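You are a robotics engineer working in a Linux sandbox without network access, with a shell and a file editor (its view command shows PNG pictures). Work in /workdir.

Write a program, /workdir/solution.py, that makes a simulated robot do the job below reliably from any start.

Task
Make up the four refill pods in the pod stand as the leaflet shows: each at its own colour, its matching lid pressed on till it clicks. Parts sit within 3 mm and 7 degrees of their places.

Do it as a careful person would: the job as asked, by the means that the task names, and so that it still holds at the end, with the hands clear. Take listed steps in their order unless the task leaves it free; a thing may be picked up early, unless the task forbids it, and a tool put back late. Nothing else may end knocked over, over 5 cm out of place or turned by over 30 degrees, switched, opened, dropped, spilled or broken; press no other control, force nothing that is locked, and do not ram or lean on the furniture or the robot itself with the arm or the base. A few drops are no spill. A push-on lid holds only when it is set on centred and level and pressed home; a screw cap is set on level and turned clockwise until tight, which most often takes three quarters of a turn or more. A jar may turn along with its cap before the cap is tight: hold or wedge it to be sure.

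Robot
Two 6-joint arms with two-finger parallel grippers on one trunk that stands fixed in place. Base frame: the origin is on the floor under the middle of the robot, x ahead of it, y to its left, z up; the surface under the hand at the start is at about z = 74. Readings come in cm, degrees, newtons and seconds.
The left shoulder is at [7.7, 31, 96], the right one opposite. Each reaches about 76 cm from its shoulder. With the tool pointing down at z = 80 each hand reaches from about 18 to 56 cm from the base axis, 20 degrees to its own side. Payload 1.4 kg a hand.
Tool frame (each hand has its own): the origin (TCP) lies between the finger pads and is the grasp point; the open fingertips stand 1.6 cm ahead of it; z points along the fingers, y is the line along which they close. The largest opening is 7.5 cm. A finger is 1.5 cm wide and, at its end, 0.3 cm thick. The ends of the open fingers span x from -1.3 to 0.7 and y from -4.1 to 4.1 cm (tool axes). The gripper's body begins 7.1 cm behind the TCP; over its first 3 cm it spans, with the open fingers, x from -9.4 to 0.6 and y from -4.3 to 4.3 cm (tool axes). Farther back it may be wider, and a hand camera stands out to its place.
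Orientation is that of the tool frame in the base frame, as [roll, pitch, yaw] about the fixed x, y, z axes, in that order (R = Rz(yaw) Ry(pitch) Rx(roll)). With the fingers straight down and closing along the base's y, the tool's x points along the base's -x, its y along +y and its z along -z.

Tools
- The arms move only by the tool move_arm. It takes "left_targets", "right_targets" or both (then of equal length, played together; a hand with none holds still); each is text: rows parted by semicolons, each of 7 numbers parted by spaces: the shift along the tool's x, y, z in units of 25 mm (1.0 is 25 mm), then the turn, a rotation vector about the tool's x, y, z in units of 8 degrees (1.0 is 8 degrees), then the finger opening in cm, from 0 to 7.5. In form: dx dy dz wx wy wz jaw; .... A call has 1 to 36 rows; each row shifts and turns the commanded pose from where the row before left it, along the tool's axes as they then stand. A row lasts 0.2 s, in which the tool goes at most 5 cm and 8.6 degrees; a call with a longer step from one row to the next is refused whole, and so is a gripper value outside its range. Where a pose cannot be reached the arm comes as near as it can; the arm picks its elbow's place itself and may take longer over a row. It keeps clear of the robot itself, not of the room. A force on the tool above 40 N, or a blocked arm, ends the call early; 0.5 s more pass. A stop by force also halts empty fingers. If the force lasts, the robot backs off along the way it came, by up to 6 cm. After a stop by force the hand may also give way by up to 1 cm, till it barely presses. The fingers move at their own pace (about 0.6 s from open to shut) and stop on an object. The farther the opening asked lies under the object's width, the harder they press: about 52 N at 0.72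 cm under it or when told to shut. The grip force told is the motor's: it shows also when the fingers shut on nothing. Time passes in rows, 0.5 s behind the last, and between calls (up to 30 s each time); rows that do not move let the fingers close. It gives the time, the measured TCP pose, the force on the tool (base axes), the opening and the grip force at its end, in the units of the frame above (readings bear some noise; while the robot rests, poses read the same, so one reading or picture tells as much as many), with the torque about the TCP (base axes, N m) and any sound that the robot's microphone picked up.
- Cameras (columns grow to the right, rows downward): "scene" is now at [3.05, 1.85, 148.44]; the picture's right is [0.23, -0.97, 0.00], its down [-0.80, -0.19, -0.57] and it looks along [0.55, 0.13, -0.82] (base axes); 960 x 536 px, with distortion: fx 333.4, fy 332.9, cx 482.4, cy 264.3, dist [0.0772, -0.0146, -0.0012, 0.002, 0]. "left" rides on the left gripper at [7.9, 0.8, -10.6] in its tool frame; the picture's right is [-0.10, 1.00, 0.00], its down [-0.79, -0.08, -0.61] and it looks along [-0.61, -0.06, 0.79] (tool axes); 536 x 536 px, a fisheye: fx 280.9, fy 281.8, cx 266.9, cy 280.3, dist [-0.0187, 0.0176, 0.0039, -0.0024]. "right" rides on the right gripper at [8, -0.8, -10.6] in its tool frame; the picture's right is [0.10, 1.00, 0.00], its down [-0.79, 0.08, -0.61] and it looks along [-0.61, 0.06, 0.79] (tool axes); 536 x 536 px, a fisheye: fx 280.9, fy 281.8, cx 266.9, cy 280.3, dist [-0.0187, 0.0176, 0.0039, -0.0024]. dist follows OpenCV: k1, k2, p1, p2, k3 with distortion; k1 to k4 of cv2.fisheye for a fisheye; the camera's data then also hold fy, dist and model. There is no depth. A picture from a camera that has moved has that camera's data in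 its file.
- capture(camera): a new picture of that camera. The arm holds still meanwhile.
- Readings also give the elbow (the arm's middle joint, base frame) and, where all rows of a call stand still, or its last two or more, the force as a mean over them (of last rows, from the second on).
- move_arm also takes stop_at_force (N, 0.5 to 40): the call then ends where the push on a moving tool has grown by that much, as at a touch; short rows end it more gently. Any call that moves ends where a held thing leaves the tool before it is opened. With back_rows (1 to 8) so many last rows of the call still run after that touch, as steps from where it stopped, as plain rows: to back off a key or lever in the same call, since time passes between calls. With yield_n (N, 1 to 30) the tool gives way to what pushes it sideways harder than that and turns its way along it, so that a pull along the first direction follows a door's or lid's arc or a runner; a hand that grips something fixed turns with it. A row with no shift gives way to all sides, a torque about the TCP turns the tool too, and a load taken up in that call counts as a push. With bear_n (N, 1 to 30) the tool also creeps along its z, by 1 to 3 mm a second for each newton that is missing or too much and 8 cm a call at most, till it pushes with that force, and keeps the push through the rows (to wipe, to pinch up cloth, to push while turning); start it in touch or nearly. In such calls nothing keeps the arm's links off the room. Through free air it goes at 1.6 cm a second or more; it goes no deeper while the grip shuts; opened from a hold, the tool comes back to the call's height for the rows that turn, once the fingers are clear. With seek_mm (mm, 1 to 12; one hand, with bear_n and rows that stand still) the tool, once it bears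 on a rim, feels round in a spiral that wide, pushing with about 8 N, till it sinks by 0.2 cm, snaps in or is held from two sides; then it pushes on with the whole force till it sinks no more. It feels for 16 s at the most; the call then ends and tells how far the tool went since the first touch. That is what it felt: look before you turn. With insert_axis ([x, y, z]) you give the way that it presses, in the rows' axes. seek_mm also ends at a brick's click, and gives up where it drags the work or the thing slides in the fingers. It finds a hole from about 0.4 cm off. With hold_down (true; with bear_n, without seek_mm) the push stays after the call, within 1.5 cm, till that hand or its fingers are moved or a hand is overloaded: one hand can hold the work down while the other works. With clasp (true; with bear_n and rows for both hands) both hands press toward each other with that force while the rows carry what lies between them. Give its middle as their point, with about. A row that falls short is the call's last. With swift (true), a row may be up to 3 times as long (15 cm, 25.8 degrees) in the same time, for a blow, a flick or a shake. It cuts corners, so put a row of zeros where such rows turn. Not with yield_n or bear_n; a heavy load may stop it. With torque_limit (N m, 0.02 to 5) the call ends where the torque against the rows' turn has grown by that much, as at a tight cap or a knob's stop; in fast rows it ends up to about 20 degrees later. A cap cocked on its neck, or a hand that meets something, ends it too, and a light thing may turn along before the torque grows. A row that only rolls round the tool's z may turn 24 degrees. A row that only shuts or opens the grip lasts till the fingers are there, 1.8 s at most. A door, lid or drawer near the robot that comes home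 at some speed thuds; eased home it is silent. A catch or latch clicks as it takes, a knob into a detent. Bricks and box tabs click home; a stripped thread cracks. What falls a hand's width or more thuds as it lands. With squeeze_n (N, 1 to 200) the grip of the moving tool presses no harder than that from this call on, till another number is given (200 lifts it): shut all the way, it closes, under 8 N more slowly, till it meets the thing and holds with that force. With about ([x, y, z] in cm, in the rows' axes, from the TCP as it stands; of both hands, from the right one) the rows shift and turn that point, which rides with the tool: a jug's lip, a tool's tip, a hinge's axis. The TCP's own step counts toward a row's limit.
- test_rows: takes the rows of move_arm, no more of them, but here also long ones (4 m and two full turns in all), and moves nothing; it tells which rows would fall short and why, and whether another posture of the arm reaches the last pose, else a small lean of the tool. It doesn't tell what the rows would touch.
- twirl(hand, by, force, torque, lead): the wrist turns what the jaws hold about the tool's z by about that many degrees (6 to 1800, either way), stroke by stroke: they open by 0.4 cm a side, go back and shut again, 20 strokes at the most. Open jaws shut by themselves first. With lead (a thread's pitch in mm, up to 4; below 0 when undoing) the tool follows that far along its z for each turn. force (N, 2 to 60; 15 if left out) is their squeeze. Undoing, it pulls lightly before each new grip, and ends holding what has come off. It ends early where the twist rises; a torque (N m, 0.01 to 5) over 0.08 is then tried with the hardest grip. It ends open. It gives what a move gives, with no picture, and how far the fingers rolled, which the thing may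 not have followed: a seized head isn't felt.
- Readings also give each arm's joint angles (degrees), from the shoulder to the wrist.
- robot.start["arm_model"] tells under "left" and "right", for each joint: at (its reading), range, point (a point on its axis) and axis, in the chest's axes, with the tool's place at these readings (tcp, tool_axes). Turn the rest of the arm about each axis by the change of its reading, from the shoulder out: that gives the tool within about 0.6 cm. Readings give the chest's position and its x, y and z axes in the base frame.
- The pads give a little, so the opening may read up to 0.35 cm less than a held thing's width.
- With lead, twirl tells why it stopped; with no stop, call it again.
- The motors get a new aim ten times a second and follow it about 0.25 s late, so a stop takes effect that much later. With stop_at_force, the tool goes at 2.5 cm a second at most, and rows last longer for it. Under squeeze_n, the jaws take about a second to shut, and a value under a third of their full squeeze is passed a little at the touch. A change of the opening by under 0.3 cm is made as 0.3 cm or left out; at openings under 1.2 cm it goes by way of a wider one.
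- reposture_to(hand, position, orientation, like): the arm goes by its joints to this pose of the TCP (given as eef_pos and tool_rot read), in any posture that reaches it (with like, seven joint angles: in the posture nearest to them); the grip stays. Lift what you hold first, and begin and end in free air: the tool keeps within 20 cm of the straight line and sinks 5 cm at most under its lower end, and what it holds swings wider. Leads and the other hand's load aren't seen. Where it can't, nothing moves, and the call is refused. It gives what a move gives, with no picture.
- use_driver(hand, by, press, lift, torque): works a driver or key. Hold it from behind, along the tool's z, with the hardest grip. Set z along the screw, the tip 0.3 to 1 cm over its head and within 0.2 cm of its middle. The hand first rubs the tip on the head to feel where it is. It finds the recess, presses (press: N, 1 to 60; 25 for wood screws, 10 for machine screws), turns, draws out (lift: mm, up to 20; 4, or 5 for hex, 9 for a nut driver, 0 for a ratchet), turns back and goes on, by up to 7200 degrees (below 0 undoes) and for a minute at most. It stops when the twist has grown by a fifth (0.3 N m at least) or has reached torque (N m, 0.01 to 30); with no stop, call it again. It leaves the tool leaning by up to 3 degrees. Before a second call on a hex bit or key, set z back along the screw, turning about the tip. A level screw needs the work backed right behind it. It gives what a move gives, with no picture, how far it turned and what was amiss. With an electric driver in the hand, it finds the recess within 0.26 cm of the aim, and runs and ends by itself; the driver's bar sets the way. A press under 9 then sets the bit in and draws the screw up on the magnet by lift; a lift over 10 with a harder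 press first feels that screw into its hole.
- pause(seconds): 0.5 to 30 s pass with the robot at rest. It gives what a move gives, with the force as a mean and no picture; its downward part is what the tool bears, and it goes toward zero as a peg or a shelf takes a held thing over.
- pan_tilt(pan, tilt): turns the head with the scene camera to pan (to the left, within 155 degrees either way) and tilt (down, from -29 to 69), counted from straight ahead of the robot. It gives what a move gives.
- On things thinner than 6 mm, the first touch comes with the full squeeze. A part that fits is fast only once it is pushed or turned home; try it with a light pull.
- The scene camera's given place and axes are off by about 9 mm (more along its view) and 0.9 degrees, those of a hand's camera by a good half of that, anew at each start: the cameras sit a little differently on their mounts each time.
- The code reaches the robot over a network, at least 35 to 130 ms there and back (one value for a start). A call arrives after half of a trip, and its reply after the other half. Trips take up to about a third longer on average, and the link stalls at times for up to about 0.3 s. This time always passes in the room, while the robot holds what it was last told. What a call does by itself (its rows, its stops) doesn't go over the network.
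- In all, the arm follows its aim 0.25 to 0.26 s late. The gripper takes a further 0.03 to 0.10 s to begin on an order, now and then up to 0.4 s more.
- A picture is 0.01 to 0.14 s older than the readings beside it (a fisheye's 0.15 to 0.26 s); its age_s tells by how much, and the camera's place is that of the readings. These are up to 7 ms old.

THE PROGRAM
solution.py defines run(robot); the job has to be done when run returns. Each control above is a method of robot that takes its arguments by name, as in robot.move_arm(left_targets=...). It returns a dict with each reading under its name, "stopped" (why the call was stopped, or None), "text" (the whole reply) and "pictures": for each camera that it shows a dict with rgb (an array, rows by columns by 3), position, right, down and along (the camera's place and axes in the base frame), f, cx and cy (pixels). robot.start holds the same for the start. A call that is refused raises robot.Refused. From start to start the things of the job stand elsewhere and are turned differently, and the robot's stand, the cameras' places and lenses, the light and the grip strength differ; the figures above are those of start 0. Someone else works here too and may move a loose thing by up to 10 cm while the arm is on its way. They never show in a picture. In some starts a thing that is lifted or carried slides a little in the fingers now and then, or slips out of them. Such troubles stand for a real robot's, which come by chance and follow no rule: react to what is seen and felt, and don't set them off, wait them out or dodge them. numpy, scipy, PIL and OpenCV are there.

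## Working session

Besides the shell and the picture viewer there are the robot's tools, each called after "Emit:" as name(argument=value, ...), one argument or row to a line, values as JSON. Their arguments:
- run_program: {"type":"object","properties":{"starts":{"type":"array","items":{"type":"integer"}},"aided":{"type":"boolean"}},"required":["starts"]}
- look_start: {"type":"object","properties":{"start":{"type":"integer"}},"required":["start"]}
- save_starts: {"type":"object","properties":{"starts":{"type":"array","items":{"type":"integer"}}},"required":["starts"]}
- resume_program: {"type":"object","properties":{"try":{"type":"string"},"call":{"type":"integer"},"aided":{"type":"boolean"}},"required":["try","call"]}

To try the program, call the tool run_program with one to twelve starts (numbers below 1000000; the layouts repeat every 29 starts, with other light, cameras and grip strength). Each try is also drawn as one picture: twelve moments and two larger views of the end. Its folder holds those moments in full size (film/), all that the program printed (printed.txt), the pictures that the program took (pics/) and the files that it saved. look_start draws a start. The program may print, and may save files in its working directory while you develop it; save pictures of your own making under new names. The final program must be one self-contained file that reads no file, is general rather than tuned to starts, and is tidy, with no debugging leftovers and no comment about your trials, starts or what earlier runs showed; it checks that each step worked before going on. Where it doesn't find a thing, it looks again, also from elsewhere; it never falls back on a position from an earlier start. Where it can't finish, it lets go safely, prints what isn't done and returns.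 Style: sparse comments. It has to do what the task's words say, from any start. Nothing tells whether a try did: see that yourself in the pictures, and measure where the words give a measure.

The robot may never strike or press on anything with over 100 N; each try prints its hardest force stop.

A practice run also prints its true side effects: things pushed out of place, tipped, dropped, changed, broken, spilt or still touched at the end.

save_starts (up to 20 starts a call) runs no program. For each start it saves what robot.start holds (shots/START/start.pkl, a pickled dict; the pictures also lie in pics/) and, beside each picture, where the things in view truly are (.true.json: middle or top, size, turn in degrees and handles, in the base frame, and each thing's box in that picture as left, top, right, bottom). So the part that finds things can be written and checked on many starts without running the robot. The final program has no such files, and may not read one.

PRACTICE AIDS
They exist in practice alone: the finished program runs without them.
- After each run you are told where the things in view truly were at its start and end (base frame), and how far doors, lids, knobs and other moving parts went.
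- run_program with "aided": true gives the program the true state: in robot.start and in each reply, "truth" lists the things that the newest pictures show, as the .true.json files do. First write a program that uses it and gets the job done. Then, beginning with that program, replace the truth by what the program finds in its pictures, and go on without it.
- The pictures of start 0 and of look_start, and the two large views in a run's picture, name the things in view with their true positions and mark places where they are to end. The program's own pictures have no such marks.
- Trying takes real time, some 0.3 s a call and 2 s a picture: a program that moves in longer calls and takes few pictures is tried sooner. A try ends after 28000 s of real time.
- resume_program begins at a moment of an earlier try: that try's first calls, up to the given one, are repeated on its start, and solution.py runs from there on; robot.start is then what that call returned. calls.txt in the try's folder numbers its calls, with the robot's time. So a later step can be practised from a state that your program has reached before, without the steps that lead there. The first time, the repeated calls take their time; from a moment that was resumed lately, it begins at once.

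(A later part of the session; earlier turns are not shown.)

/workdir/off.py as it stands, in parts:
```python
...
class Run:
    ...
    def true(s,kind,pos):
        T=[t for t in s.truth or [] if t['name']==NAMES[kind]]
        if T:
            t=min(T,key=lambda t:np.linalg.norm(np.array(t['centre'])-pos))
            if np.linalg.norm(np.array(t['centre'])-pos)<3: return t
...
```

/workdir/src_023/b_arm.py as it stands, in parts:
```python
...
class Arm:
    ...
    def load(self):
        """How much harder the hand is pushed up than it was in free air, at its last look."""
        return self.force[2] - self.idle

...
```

```bash
cd /workdir; sed -n 370,730p src/a_vision.py
```

```text
            v = self.outline(side)
            rows += [line_rows(v[0], v[1], [0, -side, 0], -BRIGHT, 0, 0.5),
                     line_rows(v[2], v[3], UP, -BRIGHT, 1),
                     line_rows(v[3], v[4], [0, side, 0], -BRIGHT, 2, 0.35),
                     line_rows(v[4], v[5], [0, side, 0], -BRIGHT, 3, 0.3)]
        return np.vstack(rows)


class View(Body):
    """A hand camera's picture, balanced on the table's colour so that the table's brightness is 1."""

    def __init__(self, picture, lens, fingers, cov, tone):
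        super().__init__(fingers.world(lens[0]), fingers.rot @ lens[1])
        self.pivot, self.cov, self.moved_cov = self.local(fingers.pos), cov, cov
        self.focal = np.array([picture['f'], picture['fy']])
        self.centre = np.array([picture['cx'], picture['cy']])
        self.dist = np.r_[np.array(picture['dist'])[::-1], 1.0]
        self.size = np.array(picture['rgb'].shape[1::-1])
        self.occluders, self.held = [], None
        self.lens_rot, self.opening = lens[1], fingers.opening
        self.whole = np.zeros(self.size[::-1], np.uint8)
        cv2.circle(self.whole, tuple(self.centre.astype(int)), int(1.08 * self.focal[0]), 1, -1)
        self.whole[:4] = self.whole[-4:] = self.whole[:, :4] = self.whole[:, -4:] = 0
        self.free = self.whole * (self.gripper_mask(fingers) == 0)
        rgb = cv2.GaussianBlur(picture['rgb'].astype(np.float32), (0, 0), 0.6)
        smooth = cv2.GaussianBlur(rgb, (0, 0), 0.8)
        self.tone = self.table_tone(smooth, tone)
        gain = (TABLE_RGB / self.tone).astype(np.float32)
        self.rgb, logs = rgb * gain, np.log(smooth * gain + 0.03)
        self.soft = cv2.GaussianBlur(self.rgb, (0, 0), 1.2)
        red, blue, light = logs[..., 0] - logs[..., 1], logs[..., 2] - logs[..., 1], self.rgb.mean(2)
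        self.hues = 3 * logs - 2.42 * logs.mean(2, keepdims=True)
        self.layers = {
            'red': (red > 0.45) & (blue > -0.5),
            'yellow': (blue < -0.45) & (red > -0.05) & (red < 0.6),
            'green': (red < -0.36) & (blue < -0.2),
            'blue': (blue > 0.3) & (red < 0),
            'table': (np.abs(red + 0.18) < 0.1) & (np.abs(blue + 0.11) < 0.1) & (light > 0.4),
            'dark': (light < 0.68) & (red > -0.12) & (red < 0.4) & (np.abs(blue) < 0.3),
            'grey': np.clip((blue + 0.075) / 0.06, 0, 1) * ((light > 0.53) & (np.abs(red) < 0.2) & (blue < 0.3)),
            'white': np.clip((blue + 0.25) / 0.1, 0.6, 4) * ((light > 0.55) & (np.abs(red) < 0.3) & (np.abs(blue) < 0.3)),
        }

    def project(self, points):
        x = self.local(points)
        radius = np.hypot(x[..., 0], x[..., 1]) + 1e-12
        angle = np.minimum(np.arctan2(radius, x[..., 2]), 1.4)
        return x[..., :2] * (angle * np.polyval(self.dist, angle ** 2) / radius)[..., None] * self.focal + self.centre

    def gripper_mask(self, fingers):
        mask = np.zeros_like(self.whole)
        bar = np.array([[0.9, y, -5.9] for y in (-9, -4, 0, 4, 9)] + [[4, y, -11.5] for y in (9, 4, 0, -4, -9)])
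        for outline in (fingers.outline(-1), fingers.outline(1), bar):
            dense = np.vstack([np.linspace(a, b, 6) for a, b in zip(outline, np.roll(outline, -1, 0))])
            cv2.fillPoly(mask, [np.round(self.project(fingers.world(dense))).astype(np.int32)], 1)
        return cv2.dilate(mask, np.ones((7, 7), np.uint8))

    def table_tone(self, rgb, tone):
        """The table's colour in this picture, sought near the one it last had."""
        points = lattice(34, 0.5) + [self.pos[0], self.pos[1], TABLE_Z]
        points = points[on_table(points)]
        samples = self.sample(rgb, self.project(points[self.visible(points)])) + 1
        tone = np.median(samples, 0) if tone is None else tone
        for _ in range(3):
            alike = np.log(samples / tone).std(1) < 0.045
            if alike.sum() > 100:
                tone = np.median(samples[alike], 0)
        return tone

    def sample(self, image, uv):
        col, row = np.moveaxis(np.clip(np.round(uv), 0, self.size - 1).astype(int), -1, 0)
        return image[row, col]

    def sight(self, body):
        """The pixels where a body can show: the fingers hide neither themselves nor a wide held part."""
        unmasked = body is not None and (body.kind == 'fingers' or body is self.held and body.kind != 'disc')
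        return self.whole if unmasked else self.free

    def visible(self, points, body=None):
        ok = self.sample(self.sight(body), self.project(points)) > 0
        if body is not None and body is self.held and body.kind in ('cup', 'lid'):
            _, y, z = self.lens_rot @ (self.local(points) - self.pivot).T
            ok &= (np.abs(y) < self.opening / 2 - 0.15) | (z > 1.7)
        for other in self.occluders:
            if other is not body and ok.any():
                ok[ok] = ~other.hides(self.pos, points[ok])
        return ok

    def expected_edges(self, body):
        """The body's edges in sight: rows, 3-D normals, pixels, pixel normals, pixels per cm."""
        rows = body.edges(self.pos)
        normal = edge_normals(rows, self.pos)
        margin = normal * np.linalg.norm(rows[:, :3] - self.pos, axis=1, keepdims=True) * 2 / self.focal[0]
        ok = self.visible(rows[:, :3] + margin + 0.03 * UP, body) & self.visible(rows[:, :3] - margin + 0.03 * UP, body)
        rows, normal = rows[ok], normal[ok]
        uv = self.project(rows[:, :3])
        across = unit((self.project(rows[:, :3] + 0.01 * rows[:, 3:6]) - uv)[:, ::-1] * [1, -1])
        scale = ((self.project(rows[:, :3] + 0.01 * normal) - uv) * across).sum(1) * 100
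        return rows, normal, uv, across * np.sign(scale)[:, None], np.abs(scale)

    def outline(self, body):
        """The rows and pixel normals of the edges in sight, leaving out the holes of discs."""
        rows, _, _, across, _ = self.expected_edges(body)
        return rows[rows[:, 12] != 22], across[rows[:, 12] != 22]

    def measure(self, body, reach):
        """For each edge sample: point, gradient, miss in pixels, whether an edge was found, tag."""
        rows, normal, uv, across, scale = self.expected_edges(body)
        steps = np.arange(-reach - 1, reach + 1.01, 0.5)
        at = uv[:, None] + steps[:, None] * across[:, None]
        level = np.stack([map_coordinates(self.rgb[..., c], [at[..., 1], at[..., 0]], order=1, mode='nearest')
                          for c in range(3)], -1)
        change = level[:, :-2] - level[:, 2:]
        fall = (change * rows[:, None, 9:12]).sum(2) + ANY_EDGE * np.linalg.norm(change, axis=2)
        a, b, c = fall[:, :-2], fall[:, 1:-1], fall[:, 2:]
        peaks = np.where((b >= a) & (b >= c), b, 0) * np.exp(-0.5 * (steps[2:-2] / reach) ** 2)
        index = np.arange(len(rows)), peaks.argmax(1)
        miss = steps[2:-2][index[1]] + 0.25 * (a - c)[index] / np.minimum((a - 2 * b + c)[index], -1e-6)
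        return rows[:, :3], normal * scale[:, None], miss, peaks[index] > np.where(rows[:, 12] < 30, 0.04, 0.1), rows[:, 12]

    def fit(self, bodies, reaches=(4, 2.5, 1.5, 1.5), camera=True):
        """Moves the bodies, and the camera, until the model's edges lie on the picture's.

        Where the first body is the stand, the others ride on it.
        """
        everything = [self] + list(bodies)
        riders = bodies[1:] if bodies[0].kind == 'stand' else []
        prior = block_diag(np.linalg.inv(self.cov) if camera else 1e12 * np.eye(6),
                           *[np.diag(body.slack ** -2.0) for body in bodies])
        for reach in reaches:
            blocks, misses = [], []
            for k, body in enumerate(bodies, 1):
                points, gradient, miss, found, _ = self.measure(body, reach)
                body.seen = len(points)
                body.match = np.mean(found & (np.abs(miss) < 0.9)) if len(points) else 0.0
                points, gradient = points[found], gradient[found]
                block = np.zeros((len(points), len(prior)))
                for slot, sign in [(0, -1), (k, 1)] + [(1, 1)] * (body in riders):
                    lever = points - everything[slot].world(everything[slot].pivot)
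                    block[:, 6 * slot:6 * slot + 6] = sign * np.hstack([gradient, np.cross(lever, gradient)])
                blocks.append(block)
                misses.append(miss[found])
            jac, miss = np.vstack(blocks), np.concatenate(misses)
            total = np.concatenate([self.moved * camera] + [body.moved for body in bodies])
            step = np.zeros(len(prior))
            for width in (reach, 0.5 * reach, 0.3 * reach, 0.3 * reach):
                weighted = jac.T * (0.4 * reach) ** -2 / (1 + ((jac @ step - miss) / width) ** 2)
                info = weighted @ jac + prior
                step = np.linalg.solve(info, weighted @ miss - prior @ total)
            base = copy(bodies[0])
            for body, part in zip(everything, step.reshape(-1, 6)):
                body.shift(part)
            for body in riders:
                body.pos = bodies[0].world(base.local(body.pos))
        if camera:
            self.moved_cov = np.linalg.inv(info)[:6, :6]

    def slide(self, body, offsets):
        """Shifts the body by that offset which puts its edges on the strongest matching ones."""
        rows, across = self.outline(body)
        if not len(rows):
            return
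        rows, across = rows[::1 + len(rows) // 160], across[::1 + len(rows) // 160]
        uv = self.project(rows[:, :3] + offsets[:, None])
        fall = ((self.sample(self.soft, uv - 1.5 * across) - self.sample(self.soft, uv + 1.5 * across)) * rows[:, 9:12]).sum(2)
        score = (np.tanh(fall / 0.12) * self.sample(self.sight(body), uv)).sum(1)
        body.shift(np.r_[offsets[score.argmax()], 0, 0, 0])

    def top_view(self, centre, z, span, cell):
        """A level grid at height z, its pixels, and which of them the picture shows."""
        points = lattice(span, cell) + [centre[0], centre[1], z]
        points = points.reshape(2 * round(span / cell) + 1, -1, 3)
        uv = self.project(points)
        known = self.sample(self.free, uv) * (np.linalg.norm(points - self.pos, axis=2) < 48)
        return points, uv, known.astype(np.float32)

    def shows(self, layer, points, body=None):
        """For those of the points that are in sight, whether they belong to a colour layer."""
        return self.sample(self.layers[layer], self.project(points[self.visible(points, body)]))

    def share(self, layer, points, body=None):
        shown = self.shows(layer, points, body)
        return shown.sum() / max(len(shown), 1)

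    def spin_disc(self, disc, offsets=np.zeros((1, 3))):
        """Shifts and turns a disc onto its ring of holes, and tells how well that ring shows."""
        angles = np.arange(96) * 2 * np.pi / 96
        points = disc.world(heading(angles) * DOTS[0] + UP * DOTS[2])
        ok = self.visible(points, disc) & ~disc.hides(self.pos, points + 0.05 * UP)
        uv = self.project(points + offsets[:, None])
        level = map_coordinates(self.rgb.mean(2), [uv[..., 1], uv[..., 0]], order=1)
        dark = (uniform_filter1d(level, 8, mode='wrap') - level)[:, ok]
        wave = dark @ np.exp(12j * angles[ok]) / (np.sqrt(ok.sum() * (dark ** 2).sum(1) / 2) + 0.1)
        best = (np.abs(wave) * np.abs(dark @ np.exp(12j * angles[ok]))).argmax()
        disc.shift(np.r_[offsets[best], 0, 0, 0])
        disc.rot = disc.rot @ turn(UP * np.angle(wave[best]) / 12)
        return abs(wave[best])

    def hollow(self, lid):
        """Whether a lid shows its open end; the closed one is all of one shade."""
        z = lid.height * (lid.local(self.pos)[2] > 0)
        face = lid.world(np.vstack([circle_rows(radius, z, UP, 0)[:, :3] for radius in (1.0, 1.4, 1.8)]))
        shades = np.log(self.sample(self.soft, self.project(face[self.visible(face, lid)])).max(1) + 0.01)
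        return len(shades) > 20 and shades.std() > 0.12

    def confirms(self, part):
        """Whether enough of a fitted part is in sight, and its edges and its face both look right."""
        if part.seen < 0.4 * len(part.edges(self.pos)) or part.match < (0.76 if part.kind == 'basket' and not part.seated else 0.62):
            return False
        if part.kind == 'disc':
            return self.spin_disc(part) > 0.45
        if part.kind == 'lid' and not part.seated and self.hollow(part):
            return False
        face = lattice(1.0, 0.25) + UP * (part.height + 0.03)
        return self.share(part.colour or 'dark', part.world(face), part) > 0.7

    def blobs(self, layer, height, radius, centre, span):
        """Places near a centre where a colour layer shows a round patch."""
        points, uv, known = self.top_view(centre, TRAY_Z + height, span + 3, 0.2)
        field = self.sample(self.layers[layer], uv).astype(np.float32)
        if layer == 'white':
            known = known * (field > 0)
        distance = np.linalg.norm(lattice(3.6, 0.2), axis=1).reshape(37, 37)

        def mean(kernel):
            kernel = (kernel / kernel.sum()).astype(np.float32)
            cover = cv2.filter2D(known, -1, kernel)
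            return cv2.filter2D(field * known, -1, kernel) / np.maximum(cover, 0.05), cover

        (inside, cover), (around, _) = mean(distance < radius), mean(np.abs(distance - radius - 0.9) < 0.4)
        score = (inside - around * (1.0 if layer == 'white' else 0.7)) * np.minimum(cover / 0.6, 1)
        score[np.linalg.norm(points[..., :2] - centre[:2], axis=2) > span] = 0
        for other in self.occluders:
            if other.kind == 'stand':
                score[other.covers(points, 0.5)] = 0
        peaks = []
        while score.max() > 0.3 and len(peaks) < 8:
            peaks.append(points[np.unravel_index(score.argmax(), score.shape)])
            score[np.linalg.norm(points - peaks[-1], axis=2) < radius + 1.2] = 0
        return peaks

    def find_parts(self, sought, centre, span):
        """Parts of the sought kinds and colours that stand upright within span of a place."""
        guesses = [(kind, colour, peak) for kind, height in (('cup', 2.6), ('lid', 1.4)) for colour in sought[kind]
                   for peak in self.blobs(colour, height, 2.0, centre, span)[:2]]
        guesses += [(kind, None, peak) for kind, *patch in (('basket', 'dark', 3.8, 1.5), ('disc', 'white', 0.3, 1.4))
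                    if sought[kind] for peak in self.blobs(*patch, centre, span)]
        found = []
        for part in sorted(filter(None, [self.match_part(*guess) for guess in guesses]), key=lambda part: -part.match):
            if all(flat_distance(part.pos, other.pos) > 3 and (not part.colour or str(part) != str(other))
                   for other in found):
                found.append(part)
        return found

    def match_part(self, kind, colour, near):
        sway = np.sqrt(self.moved_cov[3, 3] + self.moved_cov[4, 4])
        part = Part(kind, colour, [near[0], near[1], TRAY_Z]).doubt(3.0, 0.3 + 20 * sway, sway)
        everything = self.occluders
        self.occluders = [other for other in everything
                          if other is self.held or other.kind == 'stand' or flat_distance(other.pos, near) > 3]
        self.slide(part, lattice(1.2 if colour else 0.6, 0.1))
        if kind == 'disc':
            self.spin_disc(part, lattice(0.3, 0.06))
        self.fit([part], (4, 2.5, 1.5, 1.5) if sway > DEG else (2.5, 1.5, 1.5), camera=False)
        good = abs(part.moved[2]) < 0.9 + 50 * sway and self.confirms(part)
        around = part.world(circle_rows(part.radius + 0.6, 0, UP, 0)[:, :3])
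        if self.share('table', around, part) > 0.45:
            part.moved[2] += TRAY_Z - TABLE_Z
        elif part.pos[0] > LEAFLET_X and self.share('grey', around, part) > 0.3:
            good = False
        self.occluders = everything
        return part.doubt(3.0, 1.0 if kind == 'basket' else 0.12, 0) if good else None

    def blank(self, parts):
        """Leaves the pixels of these parts out of all further search."""
        self.free = self.free.copy()
        for part in parts:
            points = part.middle() + 1.12 * (part.skin(self.pos)[0] - part.middle())
            cv2.fillConvexPoly(self.free, cv2.convexHull(np.round(self.project(points)).astype(np.int32)), 0)

    def rate(self, part, offsets):
        """Shifts a part to where its outline and its surface account best for the picture, and rates that."""
        rows, across = self.outline(part)
        uv = self.project(rows[:, :3] + offsets[:, None])
        cross, along = (((self.sample(self.hues, uv - 1.3 * way) - self.sample(self.hues, uv + 1.3 * way)) ** 2).sum(2)
                        for way in (across, across[:, ::-1] * [1, -1]))
        length = 0.26 * np.linalg.norm(np.cross(unit(rows[:, :3] - self.pos), rows[:, 3:6]), axis=1)
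        score = (np.maximum(cross - along, 0) / (cross + along + 0.0016) - 0.45) * self.sample(self.free, uv) @ length
        points, area, upward, top = part.skin(self.pos)
        uv = self.project(points + offsets[:, None])
        own, dark = (self.sample(self.layers[layer], uv) - 0.5 for layer in (part.colour or 'grey', 'dark'))
        if part.kind == 'basket':  # bright steel is grey only where it mirrors the ceiling
            own = np.where(top, 0.7 * dark, own * np.where(upward, 2.2, -0.4) - 1.5 * (dark > 0))
        score += own * self.sample(self.free, uv) @ area
        part.shift(np.r_[offsets[score.argmax()], 0, 0, 0])
        part.match = score.max()
        if part.kind == 'lid' and self.hollow(part) == (part.local(self.pos)[2] > 0):
            part.match -= 5
        return part

    def try_rests(self, kind, colour, near):
        """A fallen part near a place, fitted and rated in each way that it may rest."""
        bare = self.share('table', circle_rows(3.0, 0, UP, 0)[:, :3] + [near[0], near[1], TABLE_Z]) > 0.5
        place = np.array([near[0], near[1], TABLE_Z if bare else TRAY_Z])
        parts = [self.rate(resting(kind, colour, place, *rest), lattice(1.56, 0.13)) for rest in rests(kind)]
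        for part in parts:
            part.match -= 1.5 * (min(abs(part.lean() - lean) for lean in (0, LYING[kind], np.pi)) > DEG)
        return parts

    def find_fallen(self, kind, colour, centre, span):
        """A part that has fallen, however it lies, or None."""
        colour = colour if kind in ('cup', 'lid') else None
        around, fits = circle_rows(3.8, 0, UP, 0)[:, :3], []
        for peak in self.blobs(colour or 'grey', 0.8 if kind == 'disc' else 2.7, 2.0 if colour else 1.3, centre, span):
            grey = self.shows('grey', peak + around) > 0.7
            if on_table(peak) and (colour or grey.sum() < 0.15 * len(grey)):
                fits += self.try_rests(kind, colour, peak)
        return max([part for part in fits if part.match > LEAST_SCORE[kind]], key=lambda part: part.match, default=None)

    def find_stand(self, centre, span):
        """Where the stand may be, by its dark plate: a place and a direction, give or take half a turn."""
        cell = 0.5
        points, uv, known = self.top_view(centre, TABLE_Z + 1.5, span + 18, cell)
        field = (self.sample(self.layers['dark'], uv) * 1.0 - self.sample(self.layers['table'], uv)) * known
        window = lattice(18, cell).reshape(73, 73, 3)
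        best = (-np.inf,)
        for yaw in np.arange(0, 180, 4) * DEG:
            beyond = (np.abs(window @ turn(UP * yaw))[..., :2] - PLATE[:2]).max(2)
            inside, around = beyond < -0.3, np.abs(beyond - 1.6) < 0.8
            score = cv2.filter2D(field, -1, inside / inside.sum() - 0.7 * around / around.sum(),
                                 borderType=cv2.BORDER_CONSTANT)[36:-36, 36:-36]
            index = np.unravel_index(score.argmax(), score.shape)
            if score[index] > best[0]:
                best = score[index], points[36:-36, 36:-36][index], yaw
        return best[1:]

    def match_stand(self, guess, span, reaches, known=False):
        """The stand fitted from a guess, and a copy of this view with the camera's pose set right by it."""
        whole, view = copy(guess), copy(self)
        others = [other for other in self.occluders if other.kind != 'stand']
        view.occluders = [whole] + others
        if span:
            view.slide(whole, lattice(span, span / 14))
        if reaches:
            view.fit([whole], reaches)
        # The pods have play in their holes, so they are fitted as things of their own in the end.
        parts = {part: part.placed(whole.pos, whole.rot).doubt(0.08, 0.02, 0) for part in whole.landmarks()}
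        bodies = [whole.without(*COLOURS), *parts.values()]
        view.occluders = bodies + others
        view.fit(bodies, (6, 4, 2.5, 1.5, 1.5))
        stand = copy(bodies[0])
        parts = {old: new.relative_to(stand.pos, stand.rot) for old, new in parts.items() if new.match > 0.6 and new.seen > 14}
        stand.pods = {colour: [parts.get(part, part) for part in pod] for colour, pod in whole.pods.items()}
        _, gradient, miss, found, _ = map(np.concatenate, zip(*[view.measure(body, 1.5) for body in bodies]))
        good, weight = found & (np.abs(miss) < 1.1), (unit(gradient) @ stand.rot[:, :2]) ** 2
        labels = np.concatenate([view.shows(colour, stand.label(colour)) for colour in COLOURS])
        # The fit must be borne out along the stand, across it, and by the colours of its labels.
        stand.match = min(good @ weight / np.maximum(weight.sum(0), 12)) * (labels.sum() + 2 * known > (len(labels) + 3) / 2)
        return stand, view
```

```bash
cd /workdir; ls shots | head -40; ls runs | tail -30; python - <<'E'
import json,glob,collections
names=collections.defaultdict(list)
for f in sorted(glob.glob('shots/*/pics/*scene*.true.json')):
    d=json.load(open(f))
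    items=d if isinstance(d,list) else d.get('things',d)
    for t in (items if isinstance(items,list) else items.values()):
        n=t.get('name')
        if 'leaf' in n or 'tray' in n or 'stand' in n:
            names[n].append((f.split('/')[1],t))
for n,v in names.items():
    print(n,len(v))
    for s,t in v[:30]:
        print('  ',s,{k:t[k] for k in t if k in('middle','top','size','turn')})
E
```

```text
0
1
10
11
12
13
14
15
16
17
18
19
2
20
21
22
23
24
25
26
27
28
3
4
5
6
7
8
9
021_start33
021_start34
021_start35
021_start36
021_start37
021_start38
021_start39
021_start40
021_start42
021_start51
022_start41
022_start43
022_start46
022_start47
022_start48
022_start50
022_start55
022_start56
022_start58
022_start59
022_start60
022_start61
023_start101
023_start102
023_start103
023_start104
023_start105
023_start106
024_start46
025_start47
pod stand 29
   0 {'size': [32.0, 8.0, 3.6]}
   1 {'size': [32.0, 8.0, 3.6]}
   10 {'size': [32.0, 8.0, 3.6]}
   11 {'size': [32.0, 8.0, 3.6]}
   12 {'size': [32.0, 8.0, 3.6]}
   13 {'size': [32.0, 8.0, 3.6]}
   14 {'size': [32.0, 8.0, 3.6]}
   15 {'size': [32.0, 8.0, 3.6]}
   16 {'size': [32.0, 8.0, 3.6]}
   17 {'size': [32.0, 8.0, 3.6]}
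   18 {'size': [32.0, 8.0, 3.6]}
   19 {'size': [32.0, 8.0, 3.6]}
   2 {'size': [32.0, 8.0, 3.6]}
   20 {'size': [32.0, 8.0, 3.6]}
   21 {'size': [32.0, 8.0, 3.6]}
   22 {'size': [32.0, 8.0, 3.6]}
   23 {'size': [32.0, 8.0, 3.6]}
   24 {'size': [32.0, 8.0, 3.6]}
   25 {'size': [32.0, 8.0, 3.6]}
   26 {'size': [32.0, 8.0, 3.6]}
   27 {'size': [32.0, 8.0, 3.6]}
   28 {'size': [32.0, 8.0, 3.6]}
   3 {'size': [32.0, 8.0, 3.6]}
   4 {'size': [32.0, 8.0, 3.6]}
   5 {'size': [32.0, 8.0, 3.6]}
   6 {'size': [32.0, 8.0, 3.6]}
   7 {'size': [32.0, 8.0, 3.6]}
   8 {'size': [32.0, 8.0, 3.6]}
   9 {'size': [32.0, 8.0, 3.6]}
```

```bash
cd /workdir; ls shots/0 shots/0/pics; python - <<'E'
import json,glob
f=glob.glob('shots/0/pics/*scene*.true.json')[0]
d=json.load(open(f))
print(json.dumps(d)[:2500])
E
grep -nE "HARNESS|fallen|TROUBLE|stopped" runs/022_start47/debug.txt | cut -c1-220 | head -70
```

```text
shots/0:
pics
start.pkl

shots/0/pics:
000_left.json
000_left.png
000_left.true.json
000_right.json
000_right.png
000_right.true.json
000_scene.json
000_scene.png
000_scene.true.json
{"time_s": 0.0, "things": [{"name": "pod stand", "centre": [48.1, 19.7, 75.8], "size": [32.0, 8.0, 3.6], "yaw": 172.0, "tilt": 0, "foot_top_z": [74.0, 77.6], "box": [415, 231, 492, 338]}, {"name": "pod cup", "centre": [57.4, 43.5, 76.1], "size": [5.1, 5.1, 3.5], "yaw": 8.0, "tilt": 0, "foot_top_z": [74.4, 77.9], "box": [376, 226, 394, 244]}, {"name": "coffee basket", "centre": [46.9, 56.2, 76.3], "size": [3.7, 3.7, 3.8], "yaw": 162.0, "tilt": 0, "foot_top_z": [74.4, 78.2], "box": [322, 247, 335, 263]}, {"name": "spreader disc", "centre": [47.3, -2.0, 75.0], "size": [3.1, 3.1, 1.2], "yaw": -21.0, "tilt": 0, "foot_top_z": [74.4, 75.6], "box": [531, 294, 544, 305]}, {"name": "pod cup", "centre": [46.8,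 65.1, 76.1], "size": [5.1, 5.1, 3.5], "yaw": 8.0, "tilt": 0, "foot_top_z": [74.4, 77.9], "box": [291, 247, 306, 259]}, {"name": "coffee basket", "centre": [49.9, 42.5, 76.3], "size": [3.7, 3.7, 3.8], "yaw": 8.0, "tilt": 0, "foot_top_z": [74.4, 78.2], "box": [369, 246, 385, 264]}, {"name": "spreader disc", "centre": [48.5, -17.3, 75.0], "size": [3.1, 3.1, 1.2], "yaw": 0.0, "tilt": 0, "foot_top_z": [74.4, 75.6], "box": [593, 302, 606, 313]}, {"name": "pod cup", "centre": [48.9, 50.0, 76.1], "size": [5.1, 5.1, 3.5], "yaw": 8.0, "tilt": 0, "foot_top_z": [74.4, 77.9], "box": [340, 244, 360, 263]}, {"name": "coffee basket", "centre": [54.4, 66.1, 76.3], "size": [3.7, 3.7, 3.8], "yaw": 8.0, "tilt": 0, "foot_top_z": [74.4, 78.2]}, {"name": "spreader disc", "centre": [56.1, -9.7, 75.0], "size": [3.1, 3.1, 1.2], "yaw": 0.0, "tilt": 0, "foot_top_z": [74.4, 75.6], "box": [565, 273, 577, 282]}, {"name": "pod cup", "centre": [55.4, 58.6, 76.1], "size": [5.1, 5.1, 3.5], "yaw": 8.0, "tilt": 0, "foot_top_z": [74.4, 77.9], "box": [324, 221, 343, 240]}, {"name": "coffee basket", "centre": [56.4, 51.0, 76.3], "size": [3.7, 3.7, 3.8], "yaw": 8.0, "tilt": 0, "foot_top_z": [74.4, 78.2], "box": [351, 224, 367, 241]}, {"name": "spreader disc", "centre": [56.1, -24.9, 75.0], "size": [3.1, 3.1, 1.2], "yaw": 0.0, "tilt": 0, "foot_top_z": [74.4, 75.6]}, {"name": "pod lid", "centre": [48.5, -24.9, 75.6], "size": [5.1, 5.1, 2.4], "yaw": 0.0, "tilt": 0, "foot_top_z": [74.4, 76.7], "box": [620, 305, 646, 324]}, {"name": "pod lid", "centre": [56.1, -2.1, 75.6], "size": [5.1, 5.1, 2.4], "yaw": 0.0, "tilt": 0, "foot_top_z": [74.4, 76.7], "box": [533, 260, 553, 281]}, {"name": "pod lid", "centre": [48.5, -9.7, 75.6], "size": [5.1, 5.1, 2.4], "yaw": 0.0, "tilt": 0, "foot_top_z": [74.4, 76.7], "box"
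93:#128 HARNESS DROP basket row 11 of 18 [40.16 26.28 85.34]
94:#130 TROUBLE the basket slipped out of the hand
97:#136 fallen basket [32.63 28.33 75.9 ] lean 180.0 head -0.0 m 11.6 TRUE [33.6, 28.6] [74.0, 77.8] tilt 180
99:#139 fallen basket [32.77 28.47 75.9 ] lean 180.0 head -0.0 m 10.16 TRUE [33.6, 28.6] [74.0, 77.8] tilt 180
101:#142 fallen basket [32.78 28.27 75.9 ] lean 180.0 head -0.0 m 11.52 TRUE [33.6, 28.6] [74.0, 77.8] tilt 180
105:#145 fallen basket [32.58 28.37 75.9 ] lean 180.0 head -0.0 m 16.36 TRUE [33.6, 28.6] [74.0, 77.8] tilt 180
112:#153 TROUBLE the left hand did not get to its place
116:#158 TROUBLE the left hand did not get to its place
120:#163 TROUBLE the left hand did not get to its place
124:#168 TROUBLE the left hand did not get to its place
128:#173 TROUBLE the left hand did not get to its place
149:#207 fallen basket [ 51.75 -14.4   76.3 ] lean 180.0 head -0.0 m -0.3 TRUE [55.0, 14.8] [76.3, 80.1] tilt 0
151:#210 fallen basket [ 52.92 -16.87  76.3 ] lean 180.0 head -0.0 m 1.27 TRUE [55.0, 14.8] [76.3, 80.1] tilt 0
153:#213 fallen basket [ 51.1  -16.22  76.9 ] lean 155.0 head 180.0 m -1.16 TRUE [55.0, 14.8] [76.3, 80.1] tilt 0
157:#223 fallen basket [21.09  3.15 75.9 ] lean 180.0 head -0.0 m 14.33 TRUE [22.2, 3.9] [74.0, 77.8] tilt 180
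159:#226 fallen basket [21.87  3.41 76.9 ] lean 155.0 head -0.0 m 7.15 TRUE [22.2, 3.9] [74.0, 77.8] tilt 180
161:#229 fallen basket [21.35  3.02 75.9 ] lean 180.0 head -0.0 m 13.31 TRUE [22.2, 3.9] [74.0, 77.8] tilt 180
166:#231 TROUBLE the left hand did not get to its place
172:#248 fallen basket [21.09  3.08 75.9 ] lean 180.0 head -0.0 m 14.82 TRUE [22.2, 3.9] [74.0, 77.8] tilt 180
174:#251 fallen basket [21.87  3.34 76.9 ] lean 155.0 head -0.0 m 6.27 TRUE [22.2, 3.9] [74.0, 77.8] tilt 180
176:#254 fallen basket [21.35  3.08 75.9 ] lean 180.0 head -0.0 m 13.05 TRUE [22.2, 3.9] [74.0, 77.8] tilt 180
181:#256 TROUBLE the left hand did not get to its place
187:#273 fallen basket [21.09  3.15 75.9 ] lean 180.0 head -0.0 m 14.46 TRUE [22.2, 3.9] [74.0, 77.8] tilt 180
189:#276 fallen basket [21.87  3.28 76.9 ] lean 155.0 head -0.0 m 3.79 TRUE [22.2, 3.9] [74.0, 77.8] tilt 180
191:#279 fallen basket [21.35  3.15 75.9 ] lean 180.0 head -0.0 m 12.62 TRUE [22.2, 3.9] [74.0, 77.8] tilt 180
196:#281 TROUBLE the left hand did not get to its place
202:#298 fallen basket [21.09  3.15 75.9 ] lean 180.0 head -0.0 m 14.45 TRUE [22.2, 3.9] [74.0, 77.8] tilt 180
204:#301 fallen basket [21.87  3.41 76.9 ] lean 155.0 head -0.0 m 5.68 TRUE [22.2, 3.9] [74.0, 77.8] tilt 180
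206:#304 fallen basket [21.35  3.02 75.9 ] lean 180.0 head -0.0 m 12.31 TRUE [22.2, 3.9] [74.0, 77.8] tilt 180
211:#306 TROUBLE the left hand did not get to its place
216:#320 fallen basket [64.29 31.83 75.62] lean 83.0 head -90.0 m 8.41 TRUE [55.0, 14.8] [76.3, 80.1] tilt 0
217:   #321 ['stops so far: 1, the hardest at 40 N', 'stopped in row 13 (left hand): the force on the tool passed its limit at 40 N (the readings are from after the stop); the commanded pose is now the measured one']
221:#324 fallen basket [64.03 30.92 75.62] lean 83.0 head 105.0 m 6.8 TRUE [55.0, 14.8] [76.3, 80.1] tilt 0
225:#327 fallen basket [64.29 30.92 75.62] lean 83.0 head 75.0 m 8.13 TRUE [55.0, 14.8] [76.3, 80.1] tilt 0
231:#330 fallen basket [64.89 31.02 75.62] lean 83.0 head 75.0 m 1.14 TRUE [55.0, 14.8] [76.3, 80.1] tilt 0
240:#335 TROUBLE the grasp of the basket missed
306:#378 HARNESS DROP disc row 11 of 13 [31.59 -0.44 80.77]
309:#380 TROUBLE the disc slipped out of the hand
376:#424 HARNESS DROP disc row 8 of 10 [31.06 19.3  83.06]
379:#426 TROUBLE the disc slipped out of the hand
512:#512 HARNESS DROP blue lid row 7 of 21 [44.67 -7.27 84.68]
515:#514 TROUBLE the blue lid slipped out of the hand
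525:#521 TROUBLE a lid has left its place
533:#528 fallen blue lid [41.26 -7.24 75.57] lean 180.0 head -0.0 m 19.37 TRUE [41.5, -7.1] [73.9, 77.8] tilt 162
537:#531 fallen blue lid [40.87 -7.11 76.45] lean 155.0 head -0.0 m 7.02 TRUE [41.5, -7.1] [73.9, 77.8] tilt 162
541:#534 fallen blue lid [41.05 -7.04 75.57] lean 180.0 head -0.0 m 17.63 TRUE [41.5, -7.1] [73.9, 77.8] tilt 162
547:#537 fallen blue lid [40.95 -6.74 75.57] lean 180.0 head -0.0 m 9.57 TRUE [41.5, -7.1] [73.9, 77.8] tilt 162
553:#540 TROUBLE the fingers did not get round the blue lid
560:#546 fallen blue lid [41.37 -7.27 75.17] lean 180.0 head -0.0 m 19.5 TRUE [41.7, -7.0] [73.9, 77.6] tilt 164
564:#549 fallen blue lid [40.91 -6.53 75.57] lean 180.0 head -0.0 m 10.08 TRUE [41.7, -7.0] [73.9, 77.6] tilt 164
568:#552 fallen blue lid [41.1  -6.54 75.57] lean 180.0 head -0.0 m 18.92 TRUE [41.7, -7.0] [73.9, 77.6] tilt 164
574:#555 fallen blue lid [41.2  -6.84 75.57] lean 180.0 head -0.0 m 10.46 TRUE [41.7, -7.0] [73.9, 77.6] tilt 164
640:#600 TROUBLE the lid did not sit right
694:#637 TROUBLE the lid did not sit right
749:#674 TROUBLE the lid did not sit right
804:#711 TROUBLE the lid did not sit right
859:#748 TROUBLE the lid did not sit right
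914:#785 TROUBLE the lid did not sit right
971:#824 TROUBLE the lid did not sit right
1001:#852 fallen basket [21.09  3.41 75.9 ] lean 180.0 head -0.0 m 14.16 TRUE [22.2, 3.9] [74.0, 77.8] tilt 180
1005:#855 fallen basket [21.74  3.41 76.9 ] lean 155.0 head -0.0 m 5.62 TRUE [22.2, 3.9] [74.0, 77.8] tilt 180
1009:#858 fallen basket [21.35  3.28 75.9 ] lean 180.0 head -0.0 m 12.74 TRUE [22.2, 3.9] [74.0, 77.8] tilt 180
1014:#860 TROUBLE the left hand did not get to its place
1032:#877 fallen basket [21.09  3.34 75.9 ] lean 180.0 head -0.0 m 14.57 TRUE [22.2, 3.9] [74.0, 77.8] tilt 180
1036:#880 fallen basket [21.87  3.6  76.9 ] lean 155.0 head -0.0 m 6.57 TRUE [22.2, 3.9] [74.0, 77.8] tilt 180
1040:#883 fallen basket [21.35  3.47 75.9 ] lean 180.0 head -0.0 m 12.52 TRUE [22.2, 3.9] [74.0, 77.8] tilt 180
1045:#885 TROUBLE the left hand did not get to its place
1063:#902 fallen basket [21.09  3.41 75.9 ] lean 180.0 head -0.0 m 14.53 TRUE [22.2, 3.9] [74.0, 77.8] tilt 180
1067:#905 fallen basket [22.   3.8 76.9] lean 155.0 head -0.0 m 4.82 TRUE [22.2, 3.9] [74.0, 77.8] tilt 180
1071:#908 fallen basket [21.35  3.28 75.9 ] lean 180.0 head -0.0 m 12.29 TRUE [22.2, 3.9] [74.0, 77.8] tilt 180
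```

View /workdir/start0/pics/000_scene.png

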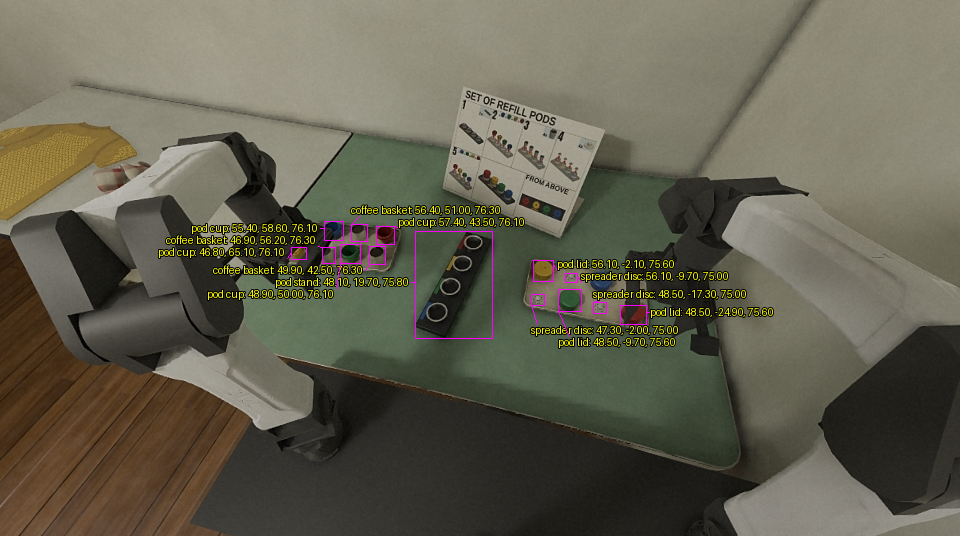

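```bash
cd /workdir; cat src/z_dev.py | head -120; cat off.py | head -60
```

```text
# ---------------------------------------------------------------- development hooks
import pickle as _pickle, time as _time, traceback as _tb, os as _os
np.set_printoptions(suppress=True, precision=2, linewidth=200)


def log(*a):
    with open('debug.txt', 'a') as f:
        print(*[round(float(x), 2) if isinstance(x, (float, np.floating)) else x for x in a], file=f)


class Recorder:
    def __init__(self, robot):
        self._r, self.start, self.Refused, self.n, self.rec, self.truth = robot, robot.start, robot.Refused, 0, [], robot.start.get('truth')
        global REC
        REC = self

    def __getattr__(self, name):
        def call(**k):
            self.n += 1
            r = getattr(self._r, name)(**k)
            s = dict(r)
            if r.get('pictures'):
                s['pictures'] = {c: {a: b for a, b in p.items() if a != 'rgb'} for c, p in r['pictures'].items()}
            self.rec.append((name, k, s))
            if r.get('truth'):
                self.truth = r['truth']
            if name != 'capture':
                extra = [l for l in r['text'].split('\n') if l and not l.startswith(('left_', 'right_', 'time', 'chest', 'head', 'left joints', 'right joints', 'truth'))]
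                if extra:
                    log('   #%d' % self.n, extra)
            return r
        return call

    def save(self):
        _pickle.dump(dict(start=dict(self.start), rec=self.rec, states=self.states), open('rec.pkl', 'wb'))


def overlay(view, bodies, sc=2):
    im = cv2.resize(np.clip(view.rgb[..., ::-1] * 120, 0, 255).astype(np.uint8), None, fx=sc, fy=sc, interpolation=cv2.INTER_CUBIC)
    for b in bodies:
        P, g, m, f, t = view.measure(b, 1.5)
        for u, ok in zip(view.project(P), f & (np.abs(m) < .9)):
            cv2.circle(im, tuple(np.round(((u + .5) * sc - .5) * 16).astype(int)), 12, (0, 255, 255) if ok else (255, 0, 255), -1, cv2.LINE_AA, 4)
    return im


NAMES = {'cup': 'pod cup', 'lid': 'pod lid', 'basket': 'coffee basket', 'disc': 'spreader disc', 'stand': 'pod stand'}


View.bodies = property(lambda v: [b for b in v.occluders if b.kind == 'stand' or b.seated])


def true_of(b):
    T = [t for t in (REC.truth or []) if t['name'] == NAMES[b.kind]]
    if not T:
        return ''
    t = min(T, key=lambda t: flat_distance(t['centre'], b.pos if b.kind == 'stand' else b.middle()))
    return 'TRUE %s %s tilt %s' % (t['centre'][:2], t['foot_top_z'], t['tilt']) + (' yaw %s' % t['yaw'] if b.kind == 'stand' else '')


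def trace(what, arm, *a):
    n = '#%d' % REC.n
    if what in ('parts', 'stand', 'held', 'pod', 'fallen', 'spot'):
        view, bodies = a
        if what == 'parts':
            log(n, what, arm.side, 'moved', view.moved[:3], view.moved[3:] / DEG, '|', '; '.join('%s %.1f %.1f %.2f m%.2f' % (b, *b.pos, b.match) for b in bodies))
        elif what == 'stand':
            b = bodies[0]
            log(n, what, b.pos, b.yaw() / DEG, 'm', b.match, b.seen, 'moved', view.moved[:3], view.moved[3:] / DEG)
        elif what in ('fallen', 'spot'):
            b = bodies[0]
            log(n, what, str(b), b.middle(), 'lean', b.lean() / DEG, 'head', np.arctan2(b.rot[1, 2], b.rot[0, 2]) / DEG, 'm', b.match, true_of(b))
        else:
            for b in bodies:
                log(n, what, str(b), b.pos, 'lean', b.rot[:2, 2] / DEG, 'm', b.match, b.seen, 'moved', b.moved[:3], true_of(b))
        key = REC.n
        if getattr(REC, 'key', None) != key:
            REC.key, REC.bodies = key, []
        REC.bodies += view.bodies if what == 'stand' else bodies
        cv2.imwrite('v%03d.jpg' % key, overlay(view, REC.bodies)[:760], [cv2.IMWRITE_JPEG_QUALITY, 85])
    elif what == 'checkpoint':
        _pickle.dump(freeze(a[0], {}), open('ck%03d.pkl' % (REC.n + REC.base), 'wb'))
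    elif what == 'settle':
        log(n, what, arm.pose()[0] - a[0], 'F', arm.force, 'w', arm.opening)
    elif what == 'grip':
        log(n, what, arm.opening)
    elif what == 'plan':
        log('\n' + n, 'PLAN', arm.side, str(a[0]), a[0].pos, '->', a[1], 'tilt', a[2][0] / DEG, 'swing', (a[2][1] - arm.bearing(a[0].pos)) / DEG)
    else:
        log(n, what.upper(), *a)
        if what == 'trouble' and not isinstance(a[0], Trouble):
            log(_tb.format_exc())
            raise SystemExit(_tb.format_exc()[-400:])


def freeze(o, memo):
    if isinstance(o, (Job, Arm, Body)):
        if id(o) not in memo:
            memo[id(o)] = d = {'__c': type(o).__name__}
            d.update({k: freeze(v, memo) for k, v in vars(o).items() if k != 'robot'})
        return memo[id(o)]
    if isinstance(o, dict):
        return {k: freeze(v, memo) for k, v in o.items()}
    return type(o)(freeze(v, memo) for v in o) if isinstance(o, (list, tuple)) else o


def thaw(o, memo, robot):
    if isinstance(o, dict) and '__c' in o:
        if id(o) not in memo:
            memo[id(o)] = x = object.__new__(globals()[o['__c']])
            x.__dict__.update({k: thaw(v, memo, robot) for k, v in o.items() if k != '__c'})
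            if o['__c'] in ('Job', 'Arm'):
                x.robot = robot
        return memo[id(o)]
    if isinstance(o, dict):
        return {k: thaw(v, memo, robot) for k, v in o.items()}
    return type(o)(thaw(v, memo, robot) for v in o) if isinstance(o, (list, tuple)) else o

"""Offline access to recorded states: for r in Run(name): job,arm = r.at(n)."""
import sys,os,pickle,glob,cv2,numpy as np
_src=open('/workdir/solution.py').read().split("\nRESUME = '/")[0]
exec(compile(_src,'/workdir/solution.py','exec'),globals())
Job.look=_look
LOG=[]
def log(*a): LOG.append(' '.join(str(round(float(x),2)) if isinstance(x,(float,np.floating)) else str(x) for x in a))
class Run:
    def __init__(s,name):
        s.d=d=glob.glob('/workdir/runs/'+name+'*')[0]; s.name=os.path.basename(d); L=pickle.load(open(d+'/rec.pkl','rb')); s.rec=L['rec']; s.states=L['states']; s.start=L['start']
        pics=sorted([p for p in glob.glob(d+'/pics/*.png') if not os.path.basename(p).startswith('000')],key=lambda p:int(os.path.basename(p).split('_')[0]))
        caps=[i+1 for i,r in enumerate(s.rec) if r[2].get('pictures')]; s.pic=dict(zip(caps,pics[len(pics)-len(caps):]))
        s.lines={}
        for l in open(d+'/debug.txt'):
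            if l.startswith('#'): s.lines.setdefault(int(l[1:].split()[0]),[]).append(l)
    def having(s,word): return [n for n in s.states if n in s.pic and any(word in l for l in s.lines.get(n,[]))]
    def at(s,n):
        global REC
        s.n=n; s.base=0; s.truth=s.rec[n-1][2].get('truth'); REC=s
        st,side=s.states[n]; job=thaw(st,{},s)
        for k,v in NEW_FIELDS.items(): job.__dict__.setdefault(k,v)
        for a in job.arms: a.__dict__.setdefault('right_bound',-47.0 if a.side=='right' else -21.0)
        if 'pods' in vars(job):
            job.counts={c:len(p) for c,p in job.pods.items()}
            if job.stand: job.stand=Stand(job.stand.pos,job.stand.yaw(),job.counts)
        return job,job.arms[side=='right']
    def pause(s,seconds):
        return next(r[2] for r in s.rec[:s.n][::-1] if 'left_eef_pos' in r[2])
    def capture(s,camera):
        r=dict(s.rec[s.n-1][2]); r['pictures']={c:dict(p,rgb=cv2.imread(s.pic[s.n])[...,::-1].copy()) for c,p in r['pictures'].items()}; return r
    def true(s,kind,pos):
        T=[t for t in s.truth or [] if t['name']==NAMES[kind]]
        if T:
            t=min(T,key=lambda t:np.linalg.norm(np.array(t['centre'])-pos))
            if np.linalg.norm(np.array(t['centre'])-pos)<3: return t
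def runs(*names): return [Run(os.path.basename(d)) for n in names for d in sorted(glob.glob('/workdir/runs/'+n+'*'))]
os.makedirs('/workdir/tmp/rp',exist_ok=True); os.chdir('/workdir/tmp/rp')
```

```bash
cd /workdir; grep -nE "TROUBLE|stopped|short|PLAN" runs/025_start47/debug.txt | cut -c1-260 | head -60; ls runs/025_start47 | head -20
```

```text
30:#24 PLAN left basket [21.35  3.08 77.8 ] -> up roll 0 tilt 42.0 swing -15.0
31:   #25 ["left hand out of reach, approached as far as the arm can: row 4 (row 4: the arm would meet the robot's body; short by 0.3 cm and 3.0 degrees)", 'stops so far: 1, the hardest at 40 N']
32:   #26 ["left hand out of reach, approached as far as the arm can: row 2 (row 2: the arm would meet the robot's body; short by 0.4 cm and 3.0 degrees)", 'stops so far: 1, the hardest at 40 N']
33:#26 TROUBLE the left hand did not get to its place
61:#49 PLAN left basket [21.22  3.08 77.8 ] -> up roll 0 tilt 42.0 swing -15.0
62:   #50 ["left hand out of reach, approached as far as the arm can: row 4 (row 4: the arm would meet the robot's body; short by 0.4 cm and 3.0 degrees)", 'stops so far: 1, the hardest at 40 N']
63:   #51 ["left hand out of reach, approached as far as the arm can: row 2 (row 2: the arm would meet the robot's body; short by 0.4 cm and 3.0 degrees)", 'stops so far: 1, the hardest at 40 N']
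64:#51 TROUBLE the left hand did not get to its place
92:#74 PLAN left basket [21.22  3.08 77.8 ] -> up roll 0 tilt 42.0 swing -15.0
93:   #75 ["left hand out of reach, approached as far as the arm can: row 4 (row 4: the arm would meet the robot's body; short by 0.4 cm and 3.0 degrees)", 'stops so far: 1, the hardest at 40 N']
94:   #76 ["left hand out of reach, approached as far as the arm can: row 2 (row 2: the arm would meet the robot's body; short by 0.5 cm and 4.0 degrees)", 'stops so far: 1, the hardest at 40 N']
95:#76 TROUBLE the left hand did not get to its place
123:#99 PLAN left basket [21.22  3.08 77.8 ] -> up roll 0 tilt 42.0 swing -15.0
124:   #100 ["left hand out of reach, approached as far as the arm can: row 4 (row 4: the arm would meet the robot's body; short by 0.5 cm and 4.0 degrees)", 'stops so far: 1, the hardest at 40 N']
125:   #101 ["left hand out of reach, approached as far as the arm can: row 2 (row 2: the arm would meet the robot's body; short by 0.4 cm and 3.0 degrees)", 'stops so far: 1, the hardest at 40 N']
126:#101 TROUBLE the left hand did not get to its place
154:#124 PLAN left basket [21.22  3.08 77.8 ] -> up roll 0 tilt 42.0 swing -15.0
155:   #125 ["left hand out of reach, approached as far as the arm can: row 4 (row 4: the arm would meet the robot's body; short by 0.6 cm and 4.0 degrees)", 'stops so far: 1, the hardest at 40 N']
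156:   #126 ["left hand out of reach, approached as far as the arm can: row 2 (row 2: the arm would meet the robot's body; short by 0.4 cm and 3.0 degrees)", 'stops so far: 1, the hardest at 40 N']
157:#126 TROUBLE the left hand did not get to its place
170:#137 PLAN left basket [59.95 13.52 74.4 ] -> green tilt 24.0 swing 0.0
174:#140 TROUBLE a basket has left its place
202:#163 PLAN left basket [21.22  2.95 77.8 ] -> up roll 0 tilt 42.0 swing -15.0
203:   #164 ["left hand out of reach, approached as far as the arm can: row 4 (row 4: the arm would meet the robot's body; short by 0.5 cm and 4.0 degrees)", 'stops so far: 1, the hardest at 40 N']
204:   #165 ["left hand out of reach, approached as far as the arm can: row 2 (row 2: the arm would meet the robot's body; short by 0.4 cm and 4.0 degrees)", 'stops so far: 1, the hardest at 40 N']
205:#165 TROUBLE the left hand did not get to its place
233:#188 PLAN left basket [21.22  3.08 77.8 ] -> up roll 0 tilt 42.0 swing -15.0
234:   #189 ["left hand out of reach, approached as far as the arm can: row 4 (row 4: the arm would meet the robot's body; short by 0.3 cm and 3.0 degrees)", 'stops so far: 1, the hardest at 40 N']
235:   #190 ["left hand out of reach, approached as far as the arm can: row 2 (row 2: the arm would meet the robot's body; short by 0.5 cm and 4.0 degrees)", 'stops so far: 1, the hardest at 40 N']
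236:#190 TROUBLE the left hand did not get to its place
238:#190 PLAN left blue lid [32.85 -6.92 74.5 ] -> blue tilt 8.0 swing 0.0
242:#193 TROUBLE a lid has left its place
260:#206 PLAN right blue lid [33.05 -6.55 76.34] -> up roll 0 tilt 42.0 swing 0.0
296:#232 PLAN right blue lid [33.1  -6.53 76.51] -> up roll 0 tilt 42.0 swing 79.09
320:#249 PLAN left blue lid [33.53 -7.8  74.24] -> blue tilt 8.0 swing -30.0
325:#253 TROUBLE a lid has left its place
331:#257 PLAN left blue lid [33.49 -8.1  74.2 ] -> blue tilt 8.0 swing 30.0
395:#305 PLAN left basket [21.22  3.08 77.8 ] -> up roll 0 tilt 42.0 swing -15.0
396:   #306 ["left hand out of reach, approached as far as the arm can: row 4 (row 4: the arm would meet the robot's body; short by 0.5 cm and 4.0 degrees)", 'stops so far: 1, the hardest at 40 N']
397:   #307 ["left hand out of reach, approached as far as the arm can: row 2 (row 2: the arm would meet the robot's body; short by 0.4 cm and 3.0 degrees)", 'stops so far: 1, the hardest at 40 N']
398:#307 TROUBLE the left hand did not get to its place
426:#330 PLAN left basket [21.22  3.02 77.8 ] -> up roll 0 tilt 42.0 swing -15.0
427:   #331 ["left hand out of reach, approached as far as the arm can: row 4 (row 4: the arm would meet the robot's body; short by 0.5 cm and 5.0 degrees)", 'stops so far: 1, the hardest at 40 N']
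428:   #332 ["left hand out of reach, approached as far as the arm can: row 2 (row 2: the arm would meet the robot's body; short by 0.3 cm and 3.0 degrees)", 'stops so far: 1, the hardest at 40 N']
429:#332 TROUBLE the left hand did not get to its place
457:#355 PLAN left basket [21.22  3.02 77.8 ] -> up roll 0 tilt 42.0 swing -15.0
458:   #356 ["left hand out of reach, approached as far as the arm can: row 4 (row 4: the arm would meet the robot's body; short by 0.5 cm and 4.0 degrees)", 'stops so far: 1, the hardest at 40 N']
459:   #357 ["left hand out of reach, approached as far as the arm can: row 2 (row 2: the arm would meet the robot's body; short by 0.5 cm and 4.0 degrees)", 'stops so far: 1, the hardest at 40 N']
460:#357 TROUBLE the left hand did not get to its place
488:#380 PLAN left basket [21.22  3.02 77.8 ] -> up roll 0 tilt 42.0 swing -15.0
489:   #381 ["left hand out of reach, approached as far as the arm can: row 4 (row 4: the arm would meet the robot's body; short by 0.5 cm and 4.0 degrees)", 'stops so far: 1, the hardest at 40 N']
490:   #382 ["left hand out of reach, approached as far as the arm can: row 2 (row 2: the arm would meet the robot's body; short by 0.4 cm and 3.0 degrees)", 'stops so far: 1, the hardest at 40 N']
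491:#382 TROUBLE the left hand did not get to its place
519:#405 PLAN left basket [21.22  3.08 77.8 ] -> up roll 0 tilt 42.0 swing -15.0
520:   #406 ["left hand out of reach, approached as far as the arm can: row 4 (row 4: the arm would meet the robot's body; short by 0.4 cm and 3.0 degrees)", 'stops so far: 1, the hardest at 40 N']
521:   #407 ["left hand out of reach, approached as far as the arm can: row 2 (row 2: the arm would meet the robot's body; short by 0.5 cm and 4.0 degrees)", 'stops so far: 1, the hardest at 40 N']
522:#407 TROUBLE the left hand did not get to its place
535:#418 PLAN left basket [60.15 13.65 74.4 ] -> green tilt 24.0 swing 30.0
539:#421 TROUBLE a basket has left its place
567:#444 PLAN left basket [21.22  3.08 77.8 ] -> up roll 0 tilt 42.0 swing -15.0
calls.txt
ck1015.pkl
ck1040.pkl
ck595.pkl
ck620.pkl
ck645.pkl
ck670.pkl
ck695.pkl
ck708.pkl
ck734.pkl
ck759.pkl
ck761.pkl
ck777.pkl
ck803.pkl
ck820.pkl
ck828.pkl
ck876.pkl
ck901.pkl
ck926.pkl
ck951.pkl
```

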